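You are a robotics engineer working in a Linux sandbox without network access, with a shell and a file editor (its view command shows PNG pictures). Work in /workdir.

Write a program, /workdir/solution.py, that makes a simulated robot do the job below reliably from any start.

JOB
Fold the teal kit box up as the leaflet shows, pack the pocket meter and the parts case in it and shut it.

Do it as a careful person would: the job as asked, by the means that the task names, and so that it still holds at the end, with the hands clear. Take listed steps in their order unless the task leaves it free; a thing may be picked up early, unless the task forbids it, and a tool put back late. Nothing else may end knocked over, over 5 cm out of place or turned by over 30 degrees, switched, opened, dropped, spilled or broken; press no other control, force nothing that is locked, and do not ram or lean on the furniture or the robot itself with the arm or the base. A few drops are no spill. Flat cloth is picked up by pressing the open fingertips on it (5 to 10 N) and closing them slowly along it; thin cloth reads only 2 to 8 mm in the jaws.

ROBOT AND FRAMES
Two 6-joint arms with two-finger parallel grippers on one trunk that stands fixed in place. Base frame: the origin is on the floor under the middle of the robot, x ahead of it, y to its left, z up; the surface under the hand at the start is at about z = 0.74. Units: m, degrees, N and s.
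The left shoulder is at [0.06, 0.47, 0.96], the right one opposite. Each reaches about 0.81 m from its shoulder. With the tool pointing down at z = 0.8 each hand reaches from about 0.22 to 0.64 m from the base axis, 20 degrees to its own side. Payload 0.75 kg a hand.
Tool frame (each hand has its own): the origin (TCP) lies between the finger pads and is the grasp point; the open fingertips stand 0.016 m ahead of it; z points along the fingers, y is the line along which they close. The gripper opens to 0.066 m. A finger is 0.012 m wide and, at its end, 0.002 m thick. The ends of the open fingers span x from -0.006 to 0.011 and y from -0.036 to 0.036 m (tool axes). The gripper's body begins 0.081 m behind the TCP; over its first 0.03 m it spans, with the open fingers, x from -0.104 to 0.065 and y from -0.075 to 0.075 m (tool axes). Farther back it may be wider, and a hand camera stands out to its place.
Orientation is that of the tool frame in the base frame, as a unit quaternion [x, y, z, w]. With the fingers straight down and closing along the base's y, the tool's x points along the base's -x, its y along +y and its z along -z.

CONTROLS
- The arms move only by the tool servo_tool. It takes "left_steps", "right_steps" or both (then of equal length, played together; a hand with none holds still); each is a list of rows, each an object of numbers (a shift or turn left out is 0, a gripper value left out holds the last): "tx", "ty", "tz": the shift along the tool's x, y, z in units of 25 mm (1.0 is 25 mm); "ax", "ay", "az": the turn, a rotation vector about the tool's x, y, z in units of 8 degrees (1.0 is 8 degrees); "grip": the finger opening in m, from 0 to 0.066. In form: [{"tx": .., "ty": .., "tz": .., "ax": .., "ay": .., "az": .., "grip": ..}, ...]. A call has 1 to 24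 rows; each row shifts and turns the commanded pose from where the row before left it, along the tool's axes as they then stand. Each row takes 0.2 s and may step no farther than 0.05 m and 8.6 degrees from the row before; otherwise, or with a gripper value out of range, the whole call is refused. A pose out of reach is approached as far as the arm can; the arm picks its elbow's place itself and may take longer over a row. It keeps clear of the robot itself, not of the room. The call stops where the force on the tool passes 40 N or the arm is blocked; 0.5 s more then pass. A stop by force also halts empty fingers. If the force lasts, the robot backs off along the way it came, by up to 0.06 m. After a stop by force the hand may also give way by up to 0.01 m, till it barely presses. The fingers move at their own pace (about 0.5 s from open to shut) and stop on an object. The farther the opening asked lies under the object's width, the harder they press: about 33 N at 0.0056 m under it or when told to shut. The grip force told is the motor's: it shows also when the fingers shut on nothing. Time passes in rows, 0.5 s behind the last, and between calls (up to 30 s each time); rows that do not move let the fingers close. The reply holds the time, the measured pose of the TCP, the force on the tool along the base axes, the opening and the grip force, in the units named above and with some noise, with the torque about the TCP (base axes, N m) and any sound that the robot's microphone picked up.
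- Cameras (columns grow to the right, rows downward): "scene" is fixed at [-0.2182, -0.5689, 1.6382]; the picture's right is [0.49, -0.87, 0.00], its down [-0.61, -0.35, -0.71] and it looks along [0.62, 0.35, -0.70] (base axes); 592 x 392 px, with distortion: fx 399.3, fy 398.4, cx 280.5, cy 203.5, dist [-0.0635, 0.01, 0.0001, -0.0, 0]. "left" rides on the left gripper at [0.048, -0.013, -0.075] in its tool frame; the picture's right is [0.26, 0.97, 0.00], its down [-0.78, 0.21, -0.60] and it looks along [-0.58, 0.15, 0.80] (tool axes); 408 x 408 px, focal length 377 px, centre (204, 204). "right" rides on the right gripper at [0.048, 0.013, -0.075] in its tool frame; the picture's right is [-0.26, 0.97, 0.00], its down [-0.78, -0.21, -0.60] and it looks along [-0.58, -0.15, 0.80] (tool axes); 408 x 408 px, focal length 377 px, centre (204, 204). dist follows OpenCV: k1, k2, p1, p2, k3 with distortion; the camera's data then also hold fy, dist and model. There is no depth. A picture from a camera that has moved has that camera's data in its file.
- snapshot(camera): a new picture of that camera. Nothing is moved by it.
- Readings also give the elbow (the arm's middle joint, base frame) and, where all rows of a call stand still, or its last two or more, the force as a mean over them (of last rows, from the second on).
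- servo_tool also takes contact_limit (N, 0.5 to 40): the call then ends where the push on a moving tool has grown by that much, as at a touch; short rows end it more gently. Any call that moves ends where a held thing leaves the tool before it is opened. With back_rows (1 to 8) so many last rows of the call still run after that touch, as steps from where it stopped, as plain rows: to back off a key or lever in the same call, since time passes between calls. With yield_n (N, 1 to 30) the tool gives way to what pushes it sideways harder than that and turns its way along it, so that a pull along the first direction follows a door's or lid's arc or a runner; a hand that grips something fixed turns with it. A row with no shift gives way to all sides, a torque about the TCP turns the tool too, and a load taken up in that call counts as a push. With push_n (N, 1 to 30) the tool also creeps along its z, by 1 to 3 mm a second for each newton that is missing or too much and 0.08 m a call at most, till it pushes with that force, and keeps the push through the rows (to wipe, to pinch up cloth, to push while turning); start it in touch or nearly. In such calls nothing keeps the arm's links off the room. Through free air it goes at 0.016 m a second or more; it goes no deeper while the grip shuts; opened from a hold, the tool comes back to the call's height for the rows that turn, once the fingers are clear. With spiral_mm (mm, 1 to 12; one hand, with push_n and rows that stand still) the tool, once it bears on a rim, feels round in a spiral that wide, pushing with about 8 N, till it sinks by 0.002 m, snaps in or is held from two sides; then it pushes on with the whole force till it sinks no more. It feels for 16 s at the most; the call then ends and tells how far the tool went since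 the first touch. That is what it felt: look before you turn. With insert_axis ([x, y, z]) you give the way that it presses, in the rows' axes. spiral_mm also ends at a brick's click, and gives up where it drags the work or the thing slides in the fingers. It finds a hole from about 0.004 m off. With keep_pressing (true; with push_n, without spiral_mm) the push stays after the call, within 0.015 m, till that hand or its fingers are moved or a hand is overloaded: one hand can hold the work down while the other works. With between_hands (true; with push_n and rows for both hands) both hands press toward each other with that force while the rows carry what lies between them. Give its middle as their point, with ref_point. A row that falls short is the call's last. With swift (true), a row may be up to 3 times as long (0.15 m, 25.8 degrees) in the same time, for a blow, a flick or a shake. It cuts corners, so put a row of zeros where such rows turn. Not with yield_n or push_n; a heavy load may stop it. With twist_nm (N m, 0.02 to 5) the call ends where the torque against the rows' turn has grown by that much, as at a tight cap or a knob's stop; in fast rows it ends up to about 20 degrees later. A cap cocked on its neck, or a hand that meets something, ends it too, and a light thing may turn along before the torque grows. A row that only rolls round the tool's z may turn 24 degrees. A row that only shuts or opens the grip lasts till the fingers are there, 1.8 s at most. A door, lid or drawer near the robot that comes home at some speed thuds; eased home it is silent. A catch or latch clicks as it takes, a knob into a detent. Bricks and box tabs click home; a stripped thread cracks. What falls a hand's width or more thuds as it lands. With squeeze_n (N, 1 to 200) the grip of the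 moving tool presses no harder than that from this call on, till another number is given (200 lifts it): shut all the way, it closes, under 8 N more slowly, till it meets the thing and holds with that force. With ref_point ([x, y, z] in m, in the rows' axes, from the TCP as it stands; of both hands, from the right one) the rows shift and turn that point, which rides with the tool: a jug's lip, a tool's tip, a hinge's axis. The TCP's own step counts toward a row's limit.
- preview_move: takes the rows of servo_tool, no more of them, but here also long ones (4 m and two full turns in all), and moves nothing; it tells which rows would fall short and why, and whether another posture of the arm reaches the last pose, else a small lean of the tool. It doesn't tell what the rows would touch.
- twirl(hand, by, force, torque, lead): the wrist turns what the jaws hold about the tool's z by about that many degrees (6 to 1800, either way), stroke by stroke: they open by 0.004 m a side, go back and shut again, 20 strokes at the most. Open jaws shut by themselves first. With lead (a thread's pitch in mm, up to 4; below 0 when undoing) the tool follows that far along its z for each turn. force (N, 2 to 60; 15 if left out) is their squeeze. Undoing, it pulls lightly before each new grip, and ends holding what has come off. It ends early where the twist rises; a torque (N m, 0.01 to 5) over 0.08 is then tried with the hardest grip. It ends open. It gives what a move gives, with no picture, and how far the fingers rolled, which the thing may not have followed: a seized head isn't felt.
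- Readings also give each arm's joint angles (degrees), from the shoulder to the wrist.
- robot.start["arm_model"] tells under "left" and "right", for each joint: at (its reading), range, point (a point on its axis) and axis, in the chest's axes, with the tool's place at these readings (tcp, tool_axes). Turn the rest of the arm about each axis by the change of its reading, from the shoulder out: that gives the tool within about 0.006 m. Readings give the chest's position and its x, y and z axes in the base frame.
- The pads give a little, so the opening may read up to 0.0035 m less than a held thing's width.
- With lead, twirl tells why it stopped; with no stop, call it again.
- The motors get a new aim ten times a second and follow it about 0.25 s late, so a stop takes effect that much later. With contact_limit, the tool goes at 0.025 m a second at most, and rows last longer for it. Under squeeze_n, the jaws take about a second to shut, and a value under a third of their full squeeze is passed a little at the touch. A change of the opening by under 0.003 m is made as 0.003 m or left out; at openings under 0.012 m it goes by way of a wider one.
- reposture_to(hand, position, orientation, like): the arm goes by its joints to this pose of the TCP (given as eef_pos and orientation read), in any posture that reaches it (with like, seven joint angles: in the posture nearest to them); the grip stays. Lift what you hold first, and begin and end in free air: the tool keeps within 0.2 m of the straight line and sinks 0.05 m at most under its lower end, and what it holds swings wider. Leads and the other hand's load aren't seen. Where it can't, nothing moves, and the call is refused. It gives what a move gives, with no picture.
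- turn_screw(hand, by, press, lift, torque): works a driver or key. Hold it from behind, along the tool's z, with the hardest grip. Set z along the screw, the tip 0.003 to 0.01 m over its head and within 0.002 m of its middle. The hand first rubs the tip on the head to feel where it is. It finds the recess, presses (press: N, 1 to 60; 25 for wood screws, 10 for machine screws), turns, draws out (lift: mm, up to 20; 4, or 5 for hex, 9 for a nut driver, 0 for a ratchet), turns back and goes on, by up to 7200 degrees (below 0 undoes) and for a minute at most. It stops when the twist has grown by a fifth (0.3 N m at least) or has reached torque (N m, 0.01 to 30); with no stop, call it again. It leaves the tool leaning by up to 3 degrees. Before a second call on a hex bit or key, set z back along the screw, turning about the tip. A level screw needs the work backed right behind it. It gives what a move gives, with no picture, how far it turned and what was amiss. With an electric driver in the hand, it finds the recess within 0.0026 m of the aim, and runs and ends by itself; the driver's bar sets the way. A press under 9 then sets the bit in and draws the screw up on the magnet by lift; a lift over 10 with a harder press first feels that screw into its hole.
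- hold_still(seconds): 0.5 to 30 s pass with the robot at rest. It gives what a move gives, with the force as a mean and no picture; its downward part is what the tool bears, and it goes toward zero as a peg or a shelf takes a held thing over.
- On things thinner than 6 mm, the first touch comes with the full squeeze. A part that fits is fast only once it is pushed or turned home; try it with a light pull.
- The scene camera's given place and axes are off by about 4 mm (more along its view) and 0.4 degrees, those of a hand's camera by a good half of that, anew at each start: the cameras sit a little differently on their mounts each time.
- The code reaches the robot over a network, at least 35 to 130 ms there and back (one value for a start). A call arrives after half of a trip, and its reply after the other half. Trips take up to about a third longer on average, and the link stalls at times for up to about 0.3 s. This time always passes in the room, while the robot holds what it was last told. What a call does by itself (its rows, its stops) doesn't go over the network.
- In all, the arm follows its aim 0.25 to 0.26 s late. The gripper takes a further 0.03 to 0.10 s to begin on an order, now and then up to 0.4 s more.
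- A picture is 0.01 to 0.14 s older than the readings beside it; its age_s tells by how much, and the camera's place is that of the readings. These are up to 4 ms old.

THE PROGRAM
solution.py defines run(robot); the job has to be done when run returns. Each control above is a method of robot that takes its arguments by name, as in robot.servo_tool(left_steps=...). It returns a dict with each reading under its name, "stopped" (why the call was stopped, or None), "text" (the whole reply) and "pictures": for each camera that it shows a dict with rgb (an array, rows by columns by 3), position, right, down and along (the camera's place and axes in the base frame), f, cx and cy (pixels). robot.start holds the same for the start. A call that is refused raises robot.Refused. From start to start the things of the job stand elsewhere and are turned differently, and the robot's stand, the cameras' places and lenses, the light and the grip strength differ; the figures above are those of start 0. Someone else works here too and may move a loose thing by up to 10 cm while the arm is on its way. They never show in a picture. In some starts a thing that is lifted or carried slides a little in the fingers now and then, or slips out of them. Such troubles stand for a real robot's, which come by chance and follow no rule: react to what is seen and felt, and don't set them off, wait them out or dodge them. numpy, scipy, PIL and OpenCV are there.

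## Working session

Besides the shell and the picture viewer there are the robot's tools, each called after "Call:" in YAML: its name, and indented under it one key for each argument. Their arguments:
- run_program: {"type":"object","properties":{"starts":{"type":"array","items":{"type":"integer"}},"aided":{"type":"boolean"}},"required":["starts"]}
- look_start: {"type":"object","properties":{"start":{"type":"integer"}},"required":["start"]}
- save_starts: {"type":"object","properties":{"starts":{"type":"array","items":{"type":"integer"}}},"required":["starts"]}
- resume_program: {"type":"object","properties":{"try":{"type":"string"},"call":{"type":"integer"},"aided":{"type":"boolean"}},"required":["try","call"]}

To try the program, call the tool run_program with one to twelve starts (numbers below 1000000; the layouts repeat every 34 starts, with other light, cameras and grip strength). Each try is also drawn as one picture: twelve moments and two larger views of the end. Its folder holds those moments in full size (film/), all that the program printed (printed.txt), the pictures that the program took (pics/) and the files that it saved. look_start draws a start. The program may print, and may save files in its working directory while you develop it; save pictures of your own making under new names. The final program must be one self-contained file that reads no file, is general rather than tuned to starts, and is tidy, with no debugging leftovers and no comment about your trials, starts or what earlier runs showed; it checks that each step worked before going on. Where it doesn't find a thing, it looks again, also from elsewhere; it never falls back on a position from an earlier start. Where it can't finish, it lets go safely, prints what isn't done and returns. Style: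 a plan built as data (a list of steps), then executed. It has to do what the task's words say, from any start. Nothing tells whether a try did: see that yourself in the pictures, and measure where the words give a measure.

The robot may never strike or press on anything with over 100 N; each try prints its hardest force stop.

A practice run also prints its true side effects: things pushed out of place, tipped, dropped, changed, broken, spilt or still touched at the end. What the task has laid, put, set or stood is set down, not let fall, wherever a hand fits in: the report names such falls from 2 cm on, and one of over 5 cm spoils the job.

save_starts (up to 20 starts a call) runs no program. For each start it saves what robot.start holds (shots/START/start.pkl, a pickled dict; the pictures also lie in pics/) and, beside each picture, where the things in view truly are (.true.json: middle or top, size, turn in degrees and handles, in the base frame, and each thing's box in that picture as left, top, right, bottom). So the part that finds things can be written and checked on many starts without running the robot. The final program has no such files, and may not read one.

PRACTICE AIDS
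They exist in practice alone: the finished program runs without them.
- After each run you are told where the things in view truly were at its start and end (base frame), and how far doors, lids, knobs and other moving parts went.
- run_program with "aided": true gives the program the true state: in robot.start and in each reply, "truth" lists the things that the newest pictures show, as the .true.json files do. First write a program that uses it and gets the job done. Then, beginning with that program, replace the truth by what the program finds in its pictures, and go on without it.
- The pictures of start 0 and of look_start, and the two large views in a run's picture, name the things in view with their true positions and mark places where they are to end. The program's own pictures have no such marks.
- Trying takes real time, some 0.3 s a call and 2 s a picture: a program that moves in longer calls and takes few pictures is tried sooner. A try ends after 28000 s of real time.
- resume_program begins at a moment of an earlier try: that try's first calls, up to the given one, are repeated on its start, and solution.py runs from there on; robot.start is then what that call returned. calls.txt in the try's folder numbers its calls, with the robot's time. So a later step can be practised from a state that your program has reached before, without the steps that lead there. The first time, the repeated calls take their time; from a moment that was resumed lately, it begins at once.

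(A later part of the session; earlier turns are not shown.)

```bash
cd /workdir; for k in 3 8; do sed -n '/^28 #/,$p' runs/057_start$k/verb.txt | cut -c1-250 | sed 's/ffe=[0-9]* //; s/nfe=[0-9]* //; s/ [fn]s=[0-9]*//g' | head -22; done
```

```text
28 #467 1293s shut the lid
#468 1296s view/fly r tip [-132.1 -156.0 302.9] err [-0.4 0.4 -0.6] F [0 -1 -8] w65.6 q [53 -1 93 18 82 34] | [ 0.369  0.025 -1.   ] fw=89 wt=84 iw=95 lid=9 fl=81 nwg=88 nbe=90
   look #469 0.95 pose [373 23] -1.6 err [3.8 -2.3] -0.6 fw=88 wt=89/84 iw=90/95 bw=6? lid=12/9 fl=79/81? fwg=89? fbe=89? nwg=87 nbe=90
   act #469
#470 1301s home/fly r tip [-32.3 -354.9 178.9] err [0.5 -1.1 -1.1] F [11 6 1] w65.6 q [25 -11 127 4 55 -14] | [ 0.369  0.025 -1.   ] fw=89 wt=84 iw=95 bw=7 lid=9 fl=81 fwg=87 nwg=88 nfe=90
#471 1304s press_on/fly l tip [-2.1 76.8 126.9] err [-2.1 -1.8 1.4] F [-11 10 2] w0.0 q [-39 20 103 -36 44 75] | [ 0.369  0.025 -1.   ] fw=89 wt=84 iw=95 lid=9 fl=81 fbe=89 nwg=88 nbe=90
#472 1304s sink/move l tip [-0.1 79.5 117.2] err [-0.1 0.9 -0.3] F [3 -2 6] w0.0 q [-39 21 103 -37 44 77] | [ 0.369  0.025 -1.   ] fw=89 wt=84 iw=95 lid=9 fl=81 fbe=89 nwg=88 nbe=90
#473 1307s sink/move l tip [-1.4 80.8 62.0] err [-1.4 2.2 -1.5] F [4 -2 6] w0.0 q [-39 28 106 -44 37 86] | [ 0.369  0.025 -1.   ] fw=89 wt=84 iw=95 bw=7 fl=81 fbe=89 nwg=88 nbe=90
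#474 1309s pin/press_on l tip [-0.8 79.2 54.7] err [-0.8 0.5 1.2] F [-7 4 21] w0.0 q [-39 29 106 -46 36 88] | [ 0.369  0.024 -1.   ] fw=90 wt=84 iw=95 bw=7 fl=81 fbe=89 nwg=88 nbe=90
#475 1314s approach/fly r tip [-1.0 -351.4 115.5] err [-1.0 0.8 -1.0] F [4 0 6] w0.0 q [-3 9 134 63 54 50] | [ 0.369  0.025 -1.   ] fw=89 wt=84 iw=95 lid=9 fl=81 fbe=89 nwg=88 nbe=90
#476 1316s approach/move r tip [3.5 -335.0 19.5] err [3.5 -2.8 3.0] F [-9 -2 7] w0.0 q [1 29 133 81 46 27] | [ 0.369  0.025 -1.   ] fw=89 wt=84 iw=95 lid=9 fl=81 fwg=87 nwg=88 nbe=90
#478 1326s act/shut_lid r tip [-3.7 -33.1 86.7] err [-3.7 0.3 -3.3] F [-9 -13 5] w0.0 q [46 31 103 75 27 82] | [ 0.369  0.025 -1.   ] fw=89 wt=84 iw=95 bw=90 lid=58 fl=81 fwg=87 fbe=90 nwg=88 nbe=90
#478 1326s act/shut_lid l tip [-0.6 80.5 54.4] err [-0.6 1.8 0.9] F [1 -1 14] w0.0 q [-39 29 106 -44 36 88] | [ 0.369  0.025 -1.   ] fw=89 wt=84 iw=95 bw=90 lid=58 fl=81 fwg=87 fbe=90 nwg=88 nbe=90
#479 1328s shut_lid/guide l tip [0.9 71.6 56.1] err [0.9 0.9 -2.4] F [-11 10 5] w0.0 q [-39 30 104 -44 36 85] | [ 0.369  0.025 -1.   ] fw=89 wt=84 iw=95 bw=90 lid=58 fl=90 fwg=87 fbe=90 nwg=88 nbe=90
   >> #480 stopped in row 12 (right hand): the force on the tool passed its limit at 40 N (the readings are from after the stop); the commanded pose is now the m
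#480 1330s act/shut_lid r tip [12.1 6.2 86.0] err [12.1 -5.7 16.5] F [7 7 -0] w0.4 q [48 36 93 72 25 89] | [0.384 0.061 1.   ] fw=89 wt=84 iw=95 bw=90 lid=60 fl=130 fwg=87 fbe=90 nwg=88 nbe=90
   !! shut the lid: the move was stopped: stopped in row 12 (right hand): the force on the tool passed its limit at 40 N (the readings a
#481 1333s perform/withdraw l tip [8.4 104.8 97.4] err [-3.1 5.3 -12.6] F [-2 5 -16] w15.2 q [-36 23 105 -37 43 80] | [0.381 0.063 0.   ] fw=89 wt=84 iw=95 bw=90 lid=66 fl=123 fwg=87 fbe=90 nwg=88 nbe=90
#482 1336s perform/withdraw r tip [-1.4 -12.4 118.2] err [-4.5 -0.9 -1.7] F [-3 -0 -8] w15.2 q [48 30 98 64 28 96] | [ 0.375  0.061 -3.   ] fw=89 wt=84 iw=95 bw=84 lid=64 fl=98 fwg=87 fbe=89 nwg=88 nbe=90
#484 1340s home/fly l tip [-49.1 303.3 180.9] err [2.3 -2.6 0.9] F [13 -6 -1] w66.0 q [-25 -11 127 -4 56 16] | [ 0.375  0.061 -3.   ] fw=89 wt=84 iw=95 bw=77 lid=50 fl=81 fwg=87 fbe=89 nwg=88 nbe=90
#487 1348s view/fly r tip [-133.5 -154.7 304.7] err [-1.8 1.6 1.2] F [9 12 6] w65.6 q [54 -1 92 17 82 34] | [ 0.372  0.063 -5.   ] fw=89 wt=84 iw=95 lid=34 fl=81 fwg=87 nwg=88 nfe=90
   poor track #488 0.46
28 #419 1127s shut the lid
#420 1131s view/fly r tip [-132.8 -158.8 303.0] err [0.7 -1.9 -0.6] F [1 1 -7] w65.9 q [51 -3 95 19 82 29] | [ 0.37   0.017 -1.   ] fw=89 wt=89 iw=90 lid=4 fl=81 nwg=87 nbe=91
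   look #421 0.88 pose [374 12] -1.4 err [4.0 -5.2] -0.4 fw=88/89 wt=91/89 iw=90 bw=8? lid=6/4 fl=79/81? fwg=89? fbe=91?? nwg=86 nfe=93/90 nbe=91
   act #421
#422 1134s home/fly r tip [-32.3 -343.7 181.4] err [3.2 -0.9 1.4] F [11 7 0] w65.9 q [25 -11 126 6 55 -17] | [ 0.37   0.017 -1.   ] fw=89 wt=89 iw=90 bw=9 lid=4 fl=81 fwg=86 nwg=87 nfe=90
#423 1137s press_on/fly l tip [-1.3 80.5 127.2] err [-1.3 1.8 1.7] F [-9 9 3] w0.0 q [-41 22 101 -32 45 71] | [ 0.37   0.017 -1.   ] fw=89 wt=89 iw=90 lid=4 fl=81 fbe=90 nwg=87 nbe=91
#424 1138s sink/move l tip [1.0 78.1 119.1] err [1.0 -0.6 1.6] F [-7 6 3] w0.0 q [-41 23 101 -33 44 72] | [ 0.37   0.017 -1.   ] fw=89 wt=89 iw=90 lid=4 fl=81 fbe=90 nwg=87 nbe=91
#425 1141s sink/move l tip [-1.4 80.5 61.0] err [-1.4 1.8 -2.5] F [2 -1 5] w0.0 q [-41 29 103 -39 37 80] | [ 0.37   0.017 -1.   ] fw=89 wt=89 iw=90 bw=9 fl=81 fbe=90 nwg=87 nbe=91
#426 1143s pin/press_on l tip [-1.3 78.2 55.0] err [-1.3 -0.5 1.5] F [-8 6 20] w0.0 q [-41 30 103 -41 36 83] | [ 0.37   0.017 -1.   ] fw=90 wt=89 iw=90 bw=9 fl=81 fbe=90 nwg=87 nbe=91
#427 1148s approach/fly r tip [-0.7 -350.7 103.6] err [-0.7 1.5 -2.7] F [1 1 6] w0.0 q [-5 11 134 63 54 45] | [ 0.371  0.017 -1.   ] fw=90 wt=89 iw=90 lid=4 fl=81 fbe=90 nwg=87 nbe=91
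#428 1151s approach/move r tip [1.7 -332.0 8.1] err [1.7 0.2 1.7] F [-6 -2 7] w0.0 q [-2 31 133 81 46 23] | [ 0.371  0.017 -1.   ] fw=90 wt=89 iw=90 lid=4 fl=81 fwg=86 nwg=87 nbe=91
#430 1160s act/shut_lid r tip [-5.1 -31.9 87.0] err [-5.1 1.6 -3.0] F [-7 -14 6] w0.0 q [45 30 104 75 27 78] | [ 0.371  0.017 -1.   ] fw=89 wt=90 iw=90 bw=91 lid=56 fl=81 fwg=87 fbe=90 nwg=87 nbe=91
#430 1160s act/shut_lid l tip [-1.3 79.1 55.4] err [-1.3 0.5 1.9] F [3 -5 13] w0.0 q [-41 30 103 -40 36 83] | [ 0.371  0.017 -1.   ] fw=89 wt=90 iw=90 bw=91 lid=56 fl=81 fwg=87 fbe=90 nwg=87 nbe=91
#431 1162s shut_lid/guide l tip [1.6 71.6 57.8] err [1.6 0.9 -0.7] F [-7 8 5] w0.0 q [-42 31 101 -40 37 80] | [ 0.371  0.018 -1.   ] fw=89 wt=90 iw=90 bw=90 lid=56 fl=90 fwg=87 fbe=90 nwg=87 nbe=91
#432 1165s act/shut_lid r tip [6.3 12.0 86.8] err [6.3 0.1 17.2] F [-9 -26 22] w0.0 q [48 35 96 74 25 84] | [0.382 0.061 0.   ] fw=89 wt=90 iw=90 bw=91 lid=56 fl=172 fwg=87 fbe=91 nwg=87 nbe=91
#433 1167s shut_lid/guide l tip [2.0 116.8 106.1] err [2.0 1.1 -1.4] F [12 -8 -6] w0.0 q [-37 21 107 -37 42 81] | [0.38  0.063 1.   ] fw=89 wt=90 iw=90 bw=90 lid=60 fl=103 fwg=87 fbe=90 nwg=87 nbe=91
#434 1169s act/shut_lid r tip [0.7 34.6 67.1] err [0.7 1.1 10.9] F [-8 -15 18] w0.0 q [50 40 91 72 24 86] | [0.381 0.081 0.   ] fw=89 wt=90 iw=90 bw=91 lid=75 fl=96 fwg=88 fbe=90 nwg=88 nbe=91
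#436 1181s shut_lid/rise r tip [-3.6 32.9 158.6] err [-3.6 -0.6 2.4] F [1 -0 -8] w0.0 q [50 29 89 51 31 111] | [0.381 0.083 0.   ] fw=89 wt=90 iw=90 bw=90 lid=70 fl=91 fwg=88 nwg=87 nfe=90
#437 1184s home/fly l tip [-50.6 317.6 181.0] err [1.5 0.6 1.0] F [11 -6 -2] w65.9 q [-26 -11 127 -1 56 14] | [0.381 0.083 0.   ] fw=89 wt=90 iw=90 bw=69 lid=54 fl=90 fwg=87 fbe=90 nwg=87 nbe=90
#438 1190s view/fly r tip [-137.2 -157.5 304.0] err [-3.7 -0.6 0.4] F [8 12 2] w65.9 q [52 -3 95 19 82 29] | [0.38  0.082 0.   ] fw=89 wt=90 iw=90 lid=44 fl=90 fwg=87 nwg=87 nfe=90
   poor track #439 0.41
   look #440 0.96 pose [384 82] -0.9 err [3.8 -0.3] -0.9 fw=90 wt=91/90 iw=90 bw=47/49 lid=46/44 fl=91/89 fwg=90/87 ffe=89? fbe=91/89 nwg=89/87 nfe=93? nbe=91
```

```bash
cd /workdir; ls; wc -l src/*.py dev/*.py; cat mk; cat s
```

```text
dev
mk
mont
o
pics
res
runs
s
shots
solution.py
src
start0
view
    93 src/a_base.py
   172 src/b_card.py
    81 src/c_arm.py
   148 src/d_eyes.py
   196 src/e_find.py
   313 src/f_bot.py
   148 src/g_look.py
   316 src/h_fold.py
    96 src/i_pack.py
   163 src/j_plan.py
    22 dev/an1.py
    17 dev/an2.py
    16 dev/an3.py
    24 dev/an4.py
    13 dev/an5.py
    19 dev/an6.py
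    13 dev/an7.py
   107 dev/base0.py
    33 dev/calm.py
   120 dev/debug.py
     8 dev/ed.py
    25 dev/exp.py
    97 dev/fake.py
    24 dev/fing.py
    70 dev/fit0.py
    88 dev/fit1.py
    23 dev/kp.py
    10 dev/kp2.py
    10 dev/kp3.py
    17 dev/lib.py
    21 dev/maps.py
   209 dev/motion.py
    11 dev/ortho.py
    54 dev/pnp.py
   192 dev/prim.py
   273 dev/prim_old.py
    19 dev/t_all.py
     9 dev/t_reg.py
    16 dev/t_scene.py
    10 dev/t_track.py
    19 dev/wls.py
  3315 total
#!/bin/bash
# mk [clean]: build solution.py, with the debug layer unless clean
cd /workdir; cat src/[a-j]_*.py > solution.py
[ "$1" = clean ] || cat dev/debug.py >> solution.py
python3 -c "import ast;ast.parse(open('solution.py').read())"; wc -l solution.py
#!/bin/bash
# s [run] : short summary of each start: repeated acts, troubles, end
d=$(ls -d /workdir/runs/*_start* | sort | tail -1); n=${1:-$(basename $d | cut -d_ -f1)}
for x in /workdir/runs/${n}_start${2:-*}; do echo "== $(basename $x)"; python3 - $x/out.txt <<'P'
import sys,re
steps=[];rep=[]
for l in open(sys.argv[1]):
    l=l.rstrip()
    if re.match(r'\d+ #',l): steps.append([l.split()[0],0])
    elif l.startswith('   act'): steps[-1][1]+=1
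    elif l.startswith(('   !!','   >>','end','Trace')) or 'Error' in l or 'poor' in l: rep.append(f'  [{steps[-1][0]}] '+l.strip()[:135])
print('  acts',' '.join(f'{a}:{b}' for a,b in steps if b>1)); print('\n'.join(rep))
P
done; date
```

```bash
cd /workdir; cat src/a_base.py src/b_card.py src/c_arm.py
```

```text
"""Fold the teal kit box, pack the pocket meter and the parts case in it and shut it.

The hand cameras are calibrated on the flat blank.  A hinged model of the card is fitted to their
pictures before and after every step, and each step of PLAN is repeated until its goal is seen.
Lengths are in metres in the base frame and in millimetres in the box frame; angles are in degrees.
"""
import re
from collections import namedtuple

import cv2
import numpy as np
from scipy.ndimage import map_coordinates
from scipy.spatial import cKDTree
from scipy.spatial.transform import Rotation

TABLE = 0.74
UP = np.array([0.0, 0.0, 1.0])
HANDS = ('left', 'right')
OTHER = {'left': 'right', 'right': 'left'}
SIDE = {'left': 1, 'right': -1}


class Trouble(Exception):
    """A step cannot go on as planned."""


# ---------------------------------------------------------------- geometry

def unit(v):
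    v = np.asarray(v, float)
    return v / np.linalg.norm(v, axis=-1, keepdims=True)


def polar(angle):
    return np.array([np.cos(np.radians(angle)), np.sin(np.radians(angle))])


def rot_x(angle):
    c, s = polar(angle)
    return np.array([[1, 0, 0], [0, c, -s], [0, s, c]])


def rot_y(angle):
    c, s = polar(angle)
    return np.array([[c, 0, s], [0, 1, 0], [-s, 0, c]])


def rot_z(angle):
    c, s = polar(angle)
    return np.array([[c, -s, 0], [s, c, 0], [0, 0, 1]])


def turn(vector):
    """Rotation matrix of a rotation vector."""
    return cv2.Rodrigues(np.radians(np.asarray(vector, float)))[0]


def turn_of(matrix):
    """Rotation vector of a rotation matrix."""
    return np.degrees(Rotation.from_matrix(matrix).as_rotvec())


def tool(heading, tilt):
    """Orientation of a tool that points down, tilted toward the heading, its jaws closing across it."""
    return rot_z(heading) @ rot_y(-tilt) @ np.diag([-1.0, 1.0, -1.0])


def aim(along, closing):
    """Orientation of a tool whose fingers point along one vector and close along another."""
    z = unit(along)
    y = unit(closing - z * np.dot(closing, z))
    return np.array([np.cross(y, z), y, z]).T


def solve(residuals, start, mean, sigma, scale, rounds=2):
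    """Robust Gauss-Newton fit with a Gaussian prior; parameters whose sigma is 0 stay as they are."""
    x = np.array(start, float)
    free = np.flatnonzero(sigma)
    for _ in range(rounds):
        r = residuals(x)
        jacobian = np.zeros((len(r), len(free)))
        for column, i in enumerate(free):
            moved = x.copy()
            moved[i] += 1e-3 * sigma[i]
            jacobian[:, column] = (residuals(moved) - r) / 1e-3
        offset, step = (x - mean)[free] / sigma[free], np.zeros(len(free))
        for _ in range(4):
            weighted = jacobian.T / (scale ** 2 + (r + jacobian @ step) ** 2) / 2
            step = -np.linalg.solve(weighted @ jacobian + np.eye(len(free)), weighted @ r + offset)
        x[free] += step * sigma[free]
    return x


# ---------------------------------------------------------------- the card
# Box frame: origin under the middle of the base, Y toward the front wall, X away from the robot.

Panel = namedtuple('Panel', 'parent crease outward outline')
HALF_CARD = 1.5
FAR, NEAR = 1, -1
FRONT, BACK = 1, -1


def side_name(side):
    return 'far side' if side == FAR else 'near side'


def ear_name(side, end):
    return ('far ' if side == FAR else 'near ') + ('front ear' if end == FRONT else 'back ear')


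def wing_name(side):
    return 'far wing' if side == FAR else 'near wing'


def cut_panels():
    """The panels of the flat blank, each after the one that it hangs on."""
    def strip(parent, y0, half0, y1, half1):
        outline = [(-half0, y0), (half0, y0), (half1, y1), (-half1, y1)]
        return Panel(parent, (0, y0), (0, np.sign(y1 - y0)), np.array(outline, float))

    panels = {'base': strip(None, -86.5, 86.5, 86.5, 86.5),
              'front wall': strip('base', 86.5, 88, 135.7, 88),
              'wall top': strip('front wall', 135.7, 84.5, 142.4, 84.5),
              'inner wall': strip('wall top', 142.4, 84, 189.1, 81),
              'back wall': strip('base', -86.5, 86.5, -135.6, 86.5),
              'lid': strip('back wall', -135.6, 82, -298.7, 82),
              'flap': strip('lid', -298.7, 77, -339.1, 65.3)}
    wall = np.array([(86.5, -83.3), (135.4, -83.3), (135.4, 83.3), (86.5, 83.3)])
    wing = np.array([(82, -141.5), (91, -143), (101, -150.7), (106, -157), (122.9, -187), (122.9, -275.7), (82, -292)])
    tab = np.array([(32, 189.1), (65, 189.1), (65, 192.2), (32, 192.2)])
    for side in (FAR, NEAR):
        panels[side_name(side)] = Panel('base', (side * 86.5, 0), (side, 0), wall * (side, 1))
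        panels[wing_name(side)] = Panel('lid', (side * 82, 0), (side, 0), wing * (side, 1))
        panels[f'tab {side}'] = Panel('inner wall', (0, 189.1), (0, 1), tab * (side, 1))
        for end, tip in ((FRONT, 142.8), (BACK, 139.7)):
            ear = np.array([(89.5, 83.3), (133.7, 83.3), (133.7, tip - 18.8), (123.5, tip), (89.5, tip)])
            panels[ear_name(side, end)] = Panel(side_name(side), (0, end * 83.3), (0, end), ear * (side, end))
    return panels


PANELS = cut_panels()
NAMES = list(PANELS)
SLOTS = [np.array([(30, 77.4), (66, 77.4), (66, 82), (30, 82)]) * (side, 1) for side in (FAR, NEAR)]


def sides_of(outline):
    """Starts, ends and outward normals of the sides of a convex outline."""
    ends = np.roll(outline, -1, axis=0)
    normals = unit(ends - outline)[:, ::-1] * (1, -1)
    return outline, ends, normals * np.sign(((outline - outline.mean(0)) * normals).sum(1))[:, None]


SIDES = [sides_of(panel.outline) for panel in PANELS.values()]


def depth_in(index, points):
    """How far flat points lie inside a panel; negative outside it."""
    starts, _, normals = SIDES[index]
    return ((starts * normals).sum(1) - points @ normals.T).min(1)


def on_blank(points):
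    return np.max([depth_in(i, points) for i in range(len(NAMES))], axis=0) >= 0


def sample_edges(spacing=5):
    """Points along all panel outlines: their panel, place, outward normal and whether the card is cut there."""
    outlines = [(i, sides, 1) for i, sides in enumerate(SIDES)] + [(0, sides_of(slot), -1) for slot in SLOTS]
    rows = []
    for index, sides, sign in outlines:
        for start, end, normal in zip(*sides):
            count = int(np.linalg.norm(end - start) / spacing)
            rows += [(index, *(start + (end - start) * (k + 0.5) / count), *(normal * sign), sign) for k in range(count)]
    rows = np.array(rows)
    points, normals = rows[:, 1:3], rows[:, 3:5]
    return rows[:, 0].astype(int), points, normals, ~on_blank(points + normals * 0.5) | (rows[:, 5] < 0)


def sample_faces(spacing=12):
    """Points well inside the panels: their panel and place."""
    grid = np.mgrid[-132:133:spacing, -336:190:spacing].reshape(2, -1).T.astype(float)
    inside = np.array([depth_in(i, grid) for i in range(len(NAMES))])
    keep = inside.max(0) > 4
    return inside.argmax(0)[keep], grid[keep]


EDGE_PANEL, EDGE_POINT, EDGE_NORMAL, EDGE_CUT = sample_edges()
FACE_PANEL, FACE_POINT = sample_faces()


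class Card:
    """The blank's state: x, y and yaw of its base, then the angle of each panel's crease."""

    def __init__(self, state):
        self.state = np.array(state, float)
        self.centre, self.yaw = np.array([*self.state[:2], TABLE]), self.state[2]
        self.axes = rot_z(self.yaw)
        self.x, self.y = self.axes[:, 0], self.axes[:, 1]
        turns, shifts = [self.axes], [self.at(0, 0, HALF_CARD)]
        for name in NAMES[1:]:
            parent, crease, outward, _ = PANELS[name]
            crease, k = np.array([*crease, 0]) / 1000, NAMES.index(parent)
            turns.append(turns[k] @ turn(np.array([outward[1], -outward[0], 0]) * self[name]))
            shifts.append(shifts[k] + (turns[k] - turns[-1]) @ crease)
        self.turns, self.shifts = np.array(turns), np.array(shifts)

    def __getitem__(self, name):
        return self.state[3 + NAMES.index(name)]

    def bent(self, angles):
        """The same card with some creases at other angles."""
        state = self.state.copy()
        for name, angle in angles.items():
            state[3 + NAMES.index(name)] = angle
        return Card(state)

    def placed(self, pose):
        """The same card at another x, y and yaw."""
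        return Card(np.r_[pose, self.state[3:]])

    def at(self, x, y, z=0.0):
        """Base-frame place of a point of the box frame."""
        return self.centre + self.axes @ np.array([x, y, z]) / 1000

    def vectors(self, panels, flat):
        return np.einsum('nij,nj->ni', self.turns[panels, :, :2], flat)

    def points(self, panels, flat, lift=0.0):
        """Base-frame places of points of the flat blank, lifted off their panel's middle plane."""
        return self.shifts[panels] + (self.vectors(panels, flat) + self.turns[panels, :, 2] * np.reshape(lift, (-1, 1))) / 1000

    def behind(self, eye, points, own):
        """How far beyond each point the ray from the eye first meets another panel (negative: before it)."""
        rays = points - eye
        first = np.full(len(points), np.inf)
        for i, (axes, shift) in enumerate(zip(self.turns, self.shifts)):
            origin, way = (eye - shift) @ axes, rays @ axes
            reach = -origin[2] / np.where(abs(way[:, 2]) < 1e-9, 1e-9, way[:, 2])
            hit = (reach > 0) & (own != i) & (depth_in(i, (origin[:2] + way[:, :2] * reach[:, None]) * 1000) > 0)
            first = np.where(hit, np.minimum(first, reach), first)
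        return (first - 1) * np.linalg.norm(rays, axis=1)

    def facing(self, eye, panels, flat):
        """Cosine between each point's panel normal and its way to the eye."""
        return (unit(eye - self.points(panels, flat)) * self.turns[panels, :, 2]).sum(1)

    def visible_edges(self, eye):
        """Edge samples where the eye sees a teal face end, and that face's lift."""
        facing = self.facing(eye, EDGE_PANEL, EDGE_POINT)
        lift = HALF_CARD * np.sign(facing)
        inner = self.points(EDGE_PANEL, EDGE_POINT - EDGE_NORMAL * 2, lift)
        outer = self.points(EDGE_PANEL, EDGE_POINT + EDGE_NORMAL * 2.5)
        ends_seen = EDGE_CUT & ((unit(eye - outer) * self.vectors(EDGE_PANEL, EDGE_NORMAL)).sum(1) > 0.35)
        beyond = self.behind(eye, outer, EDGE_PANEL)
        clear = (abs(facing) > 0.12) & (self.behind(eye, inner, EDGE_PANEL) > 0)
        seen = np.flatnonzero(clear & (np.isinf(beyond) | (ends_seen & (beyond > 0.008))))
        return seen, lift[seen]

    def visible_faces(self, eye):
        """Places of the face samples that the eye sees, and their panels."""
        points = self.points(FACE_PANEL, FACE_POINT, HALF_CARD * np.sign(self.facing(eye, FACE_PANEL, FACE_POINT)))
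        seen = self.behind(eye, points, FACE_PANEL) > 0
        return points[seen], FACE_PANEL[seen]


# ---------------------------------------------------------------- the arms

TIP = np.array([0.003, 0.0, 0.016])         # middle of the fingers' ends in the tool frame
UPPER_ARM, FOREARM, WRIST, ELBOW_SET = 0.30594, 0.3, 0.2, 11.31
Chain = namedtuple('Chain', 'tcp axes joint_axes joint_points')


def shoulder(hand):
    return np.array([0.06, 0.47 * SIDE[hand], 0.96])


def forward(hand, q):
    """Tool pose and joint axes at the six joint angles."""
    waist = rot_z(q[0])
    elbow = shoulder(hand) + waist @ rot_y(q[1]) @ np.array([0.06, 0, 0.3])
    forearm = waist @ rot_y(q[1] + q[2] - 90)
    wrist = elbow + forearm[:, 0] * FOREARM
    pitched = forearm @ rot_x(q[3]) @ rot_y(q[4])
    rolled = pitched @ rot_x(q[5])
    return Chain(wrist + WRIST * pitched[:, 0], rolled[:, ::-1] * (-1, 1, 1),
                 np.array([UP, waist[:, 1], waist[:, 1], forearm[:, 0], pitched[:, 1], pitched[:, 0]]),
                 np.array([shoulder(hand), shoulder(hand), elbow, wrist, wrist, wrist]))


def inverse(hand, tcp, axes):
    """Joint angles for a tool pose, or None out of reach."""
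    wrist = tcp - WRIST * axes[:, 2] - shoulder(hand)
    cosine = (wrist @ wrist - UPPER_ARM ** 2 - FOREARM ** 2) / (2 * UPPER_ARM * FOREARM)
    if abs(cosine) > 1:
        return None
    bend = np.arccos(cosine)
    lean = np.arctan2(np.hypot(*wrist[:2]), wrist[2]) - np.arctan2(FOREARM * np.sin(bend), UPPER_ARM + FOREARM * cosine)
    waist, lean, bend = np.degrees([np.arctan2(wrist[1], wrist[0]), lean, bend])
    forearm = rot_z(waist) @ rot_y(lean + bend - 90)
    z = forearm.T @ axes[:, 2]
    twist, pitch = np.degrees([np.arctan2(z[1], -z[2]), np.arccos(np.clip(z[0], -1, 1))])
    y = (forearm @ rot_x(twist) @ rot_y(pitch)).T @ axes[:, 1]
    return np.array([waist, lean - ELBOW_SET, bend + ELBOW_SET, twist, pitch, np.degrees(np.arctan2(y[2], y[1]))])


def gravity(hand, q):
    """Torque of the arm's own weight about each joint, in kg m."""
    tcp, axes, joint_axes, points = forward(hand, q)
    masses = [(0.54, points[2], 2), (1.0, (points[2] + points[3]) / 2, 3),
              (1.0, 0.6 * points[3] + 0.4 * tcp - 0.006 * axes[:, 0], 6)]
    torque = np.zeros(6)
    for mass, centre, joints in masses:
        torque[:joints] += mass * (np.cross(centre - points[:joints], -UP) * joint_axes[:joints]).sum(1)
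    return torque


def hull(hand, q, width):
    """Spheres (x, y, z, radius) that cover the fingers, the gripper with its cameras and the forearm."""
    tcp, axes, _, points = forward(hand, q)
    balls = []
    for s in (-1, 1):
        balls += [(0.003, s * (width / 2 + 0.001), 0.012, 0.004), (0.003, s * (width / 2 + 0.002), 0.002, 0.007)]
        for z, half, thick in ((-0.012, 0.006, 0.005), (-0.028, 0.009, 0.007), (-0.045, 0.012, 0.009), (-0.06, 0.016, 0.011)):
            balls += [(0.004 + k * half, s * (width / 2 + thick), z, thick + 0.002) for k in (-1, 1)]
    balls += [(x, y, -0.097, 0.02) for x in (-0.016, 0.016) for y in (-0.057, -0.028, 0, 0.028, 0.057)]
    balls += [(0.048, -0.013 * SIDE[hand], -0.08, 0.018), (-0.05, 0, -0.118, 0.02)]
    balls += [(-0.083, y, -0.108, 0.028) for y in (-0.008, 0.008)] + [(0, 0, z, 0.033) for z in (-0.13, -0.165, -0.2)]
    balls = np.array(balls)
    balls[:, :3] = tcp + balls[:, :3] @ axes.T
    return np.r_[balls, [[*(points[3] + (points[2] - points[3]) * t), 0.035] for t in (0.15, 0.3, 0.5, 0.7, 1)]]


def gap(balls, others):
    return (np.linalg.norm(balls[:, None, :3] - others[None, :, :3], axis=2) - balls[:, None, 3] - others[None, :, 3]).min()


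def gap_to_stand(balls):
    """Distance from the plate that the arms stand on."""
    return (np.hypot(np.maximum(balls[:, 0] - 0.18, 0), np.maximum(balls[:, 2] - 0.835, 0)) - balls[:, 3]).min()


def read_joints(reply, hand):
    axes = Rotation.from_quat(reply[hand + '_orientation']).as_matrix()
    return inverse(hand, np.array(reply[hand + '_eef_pos']), axes)
```

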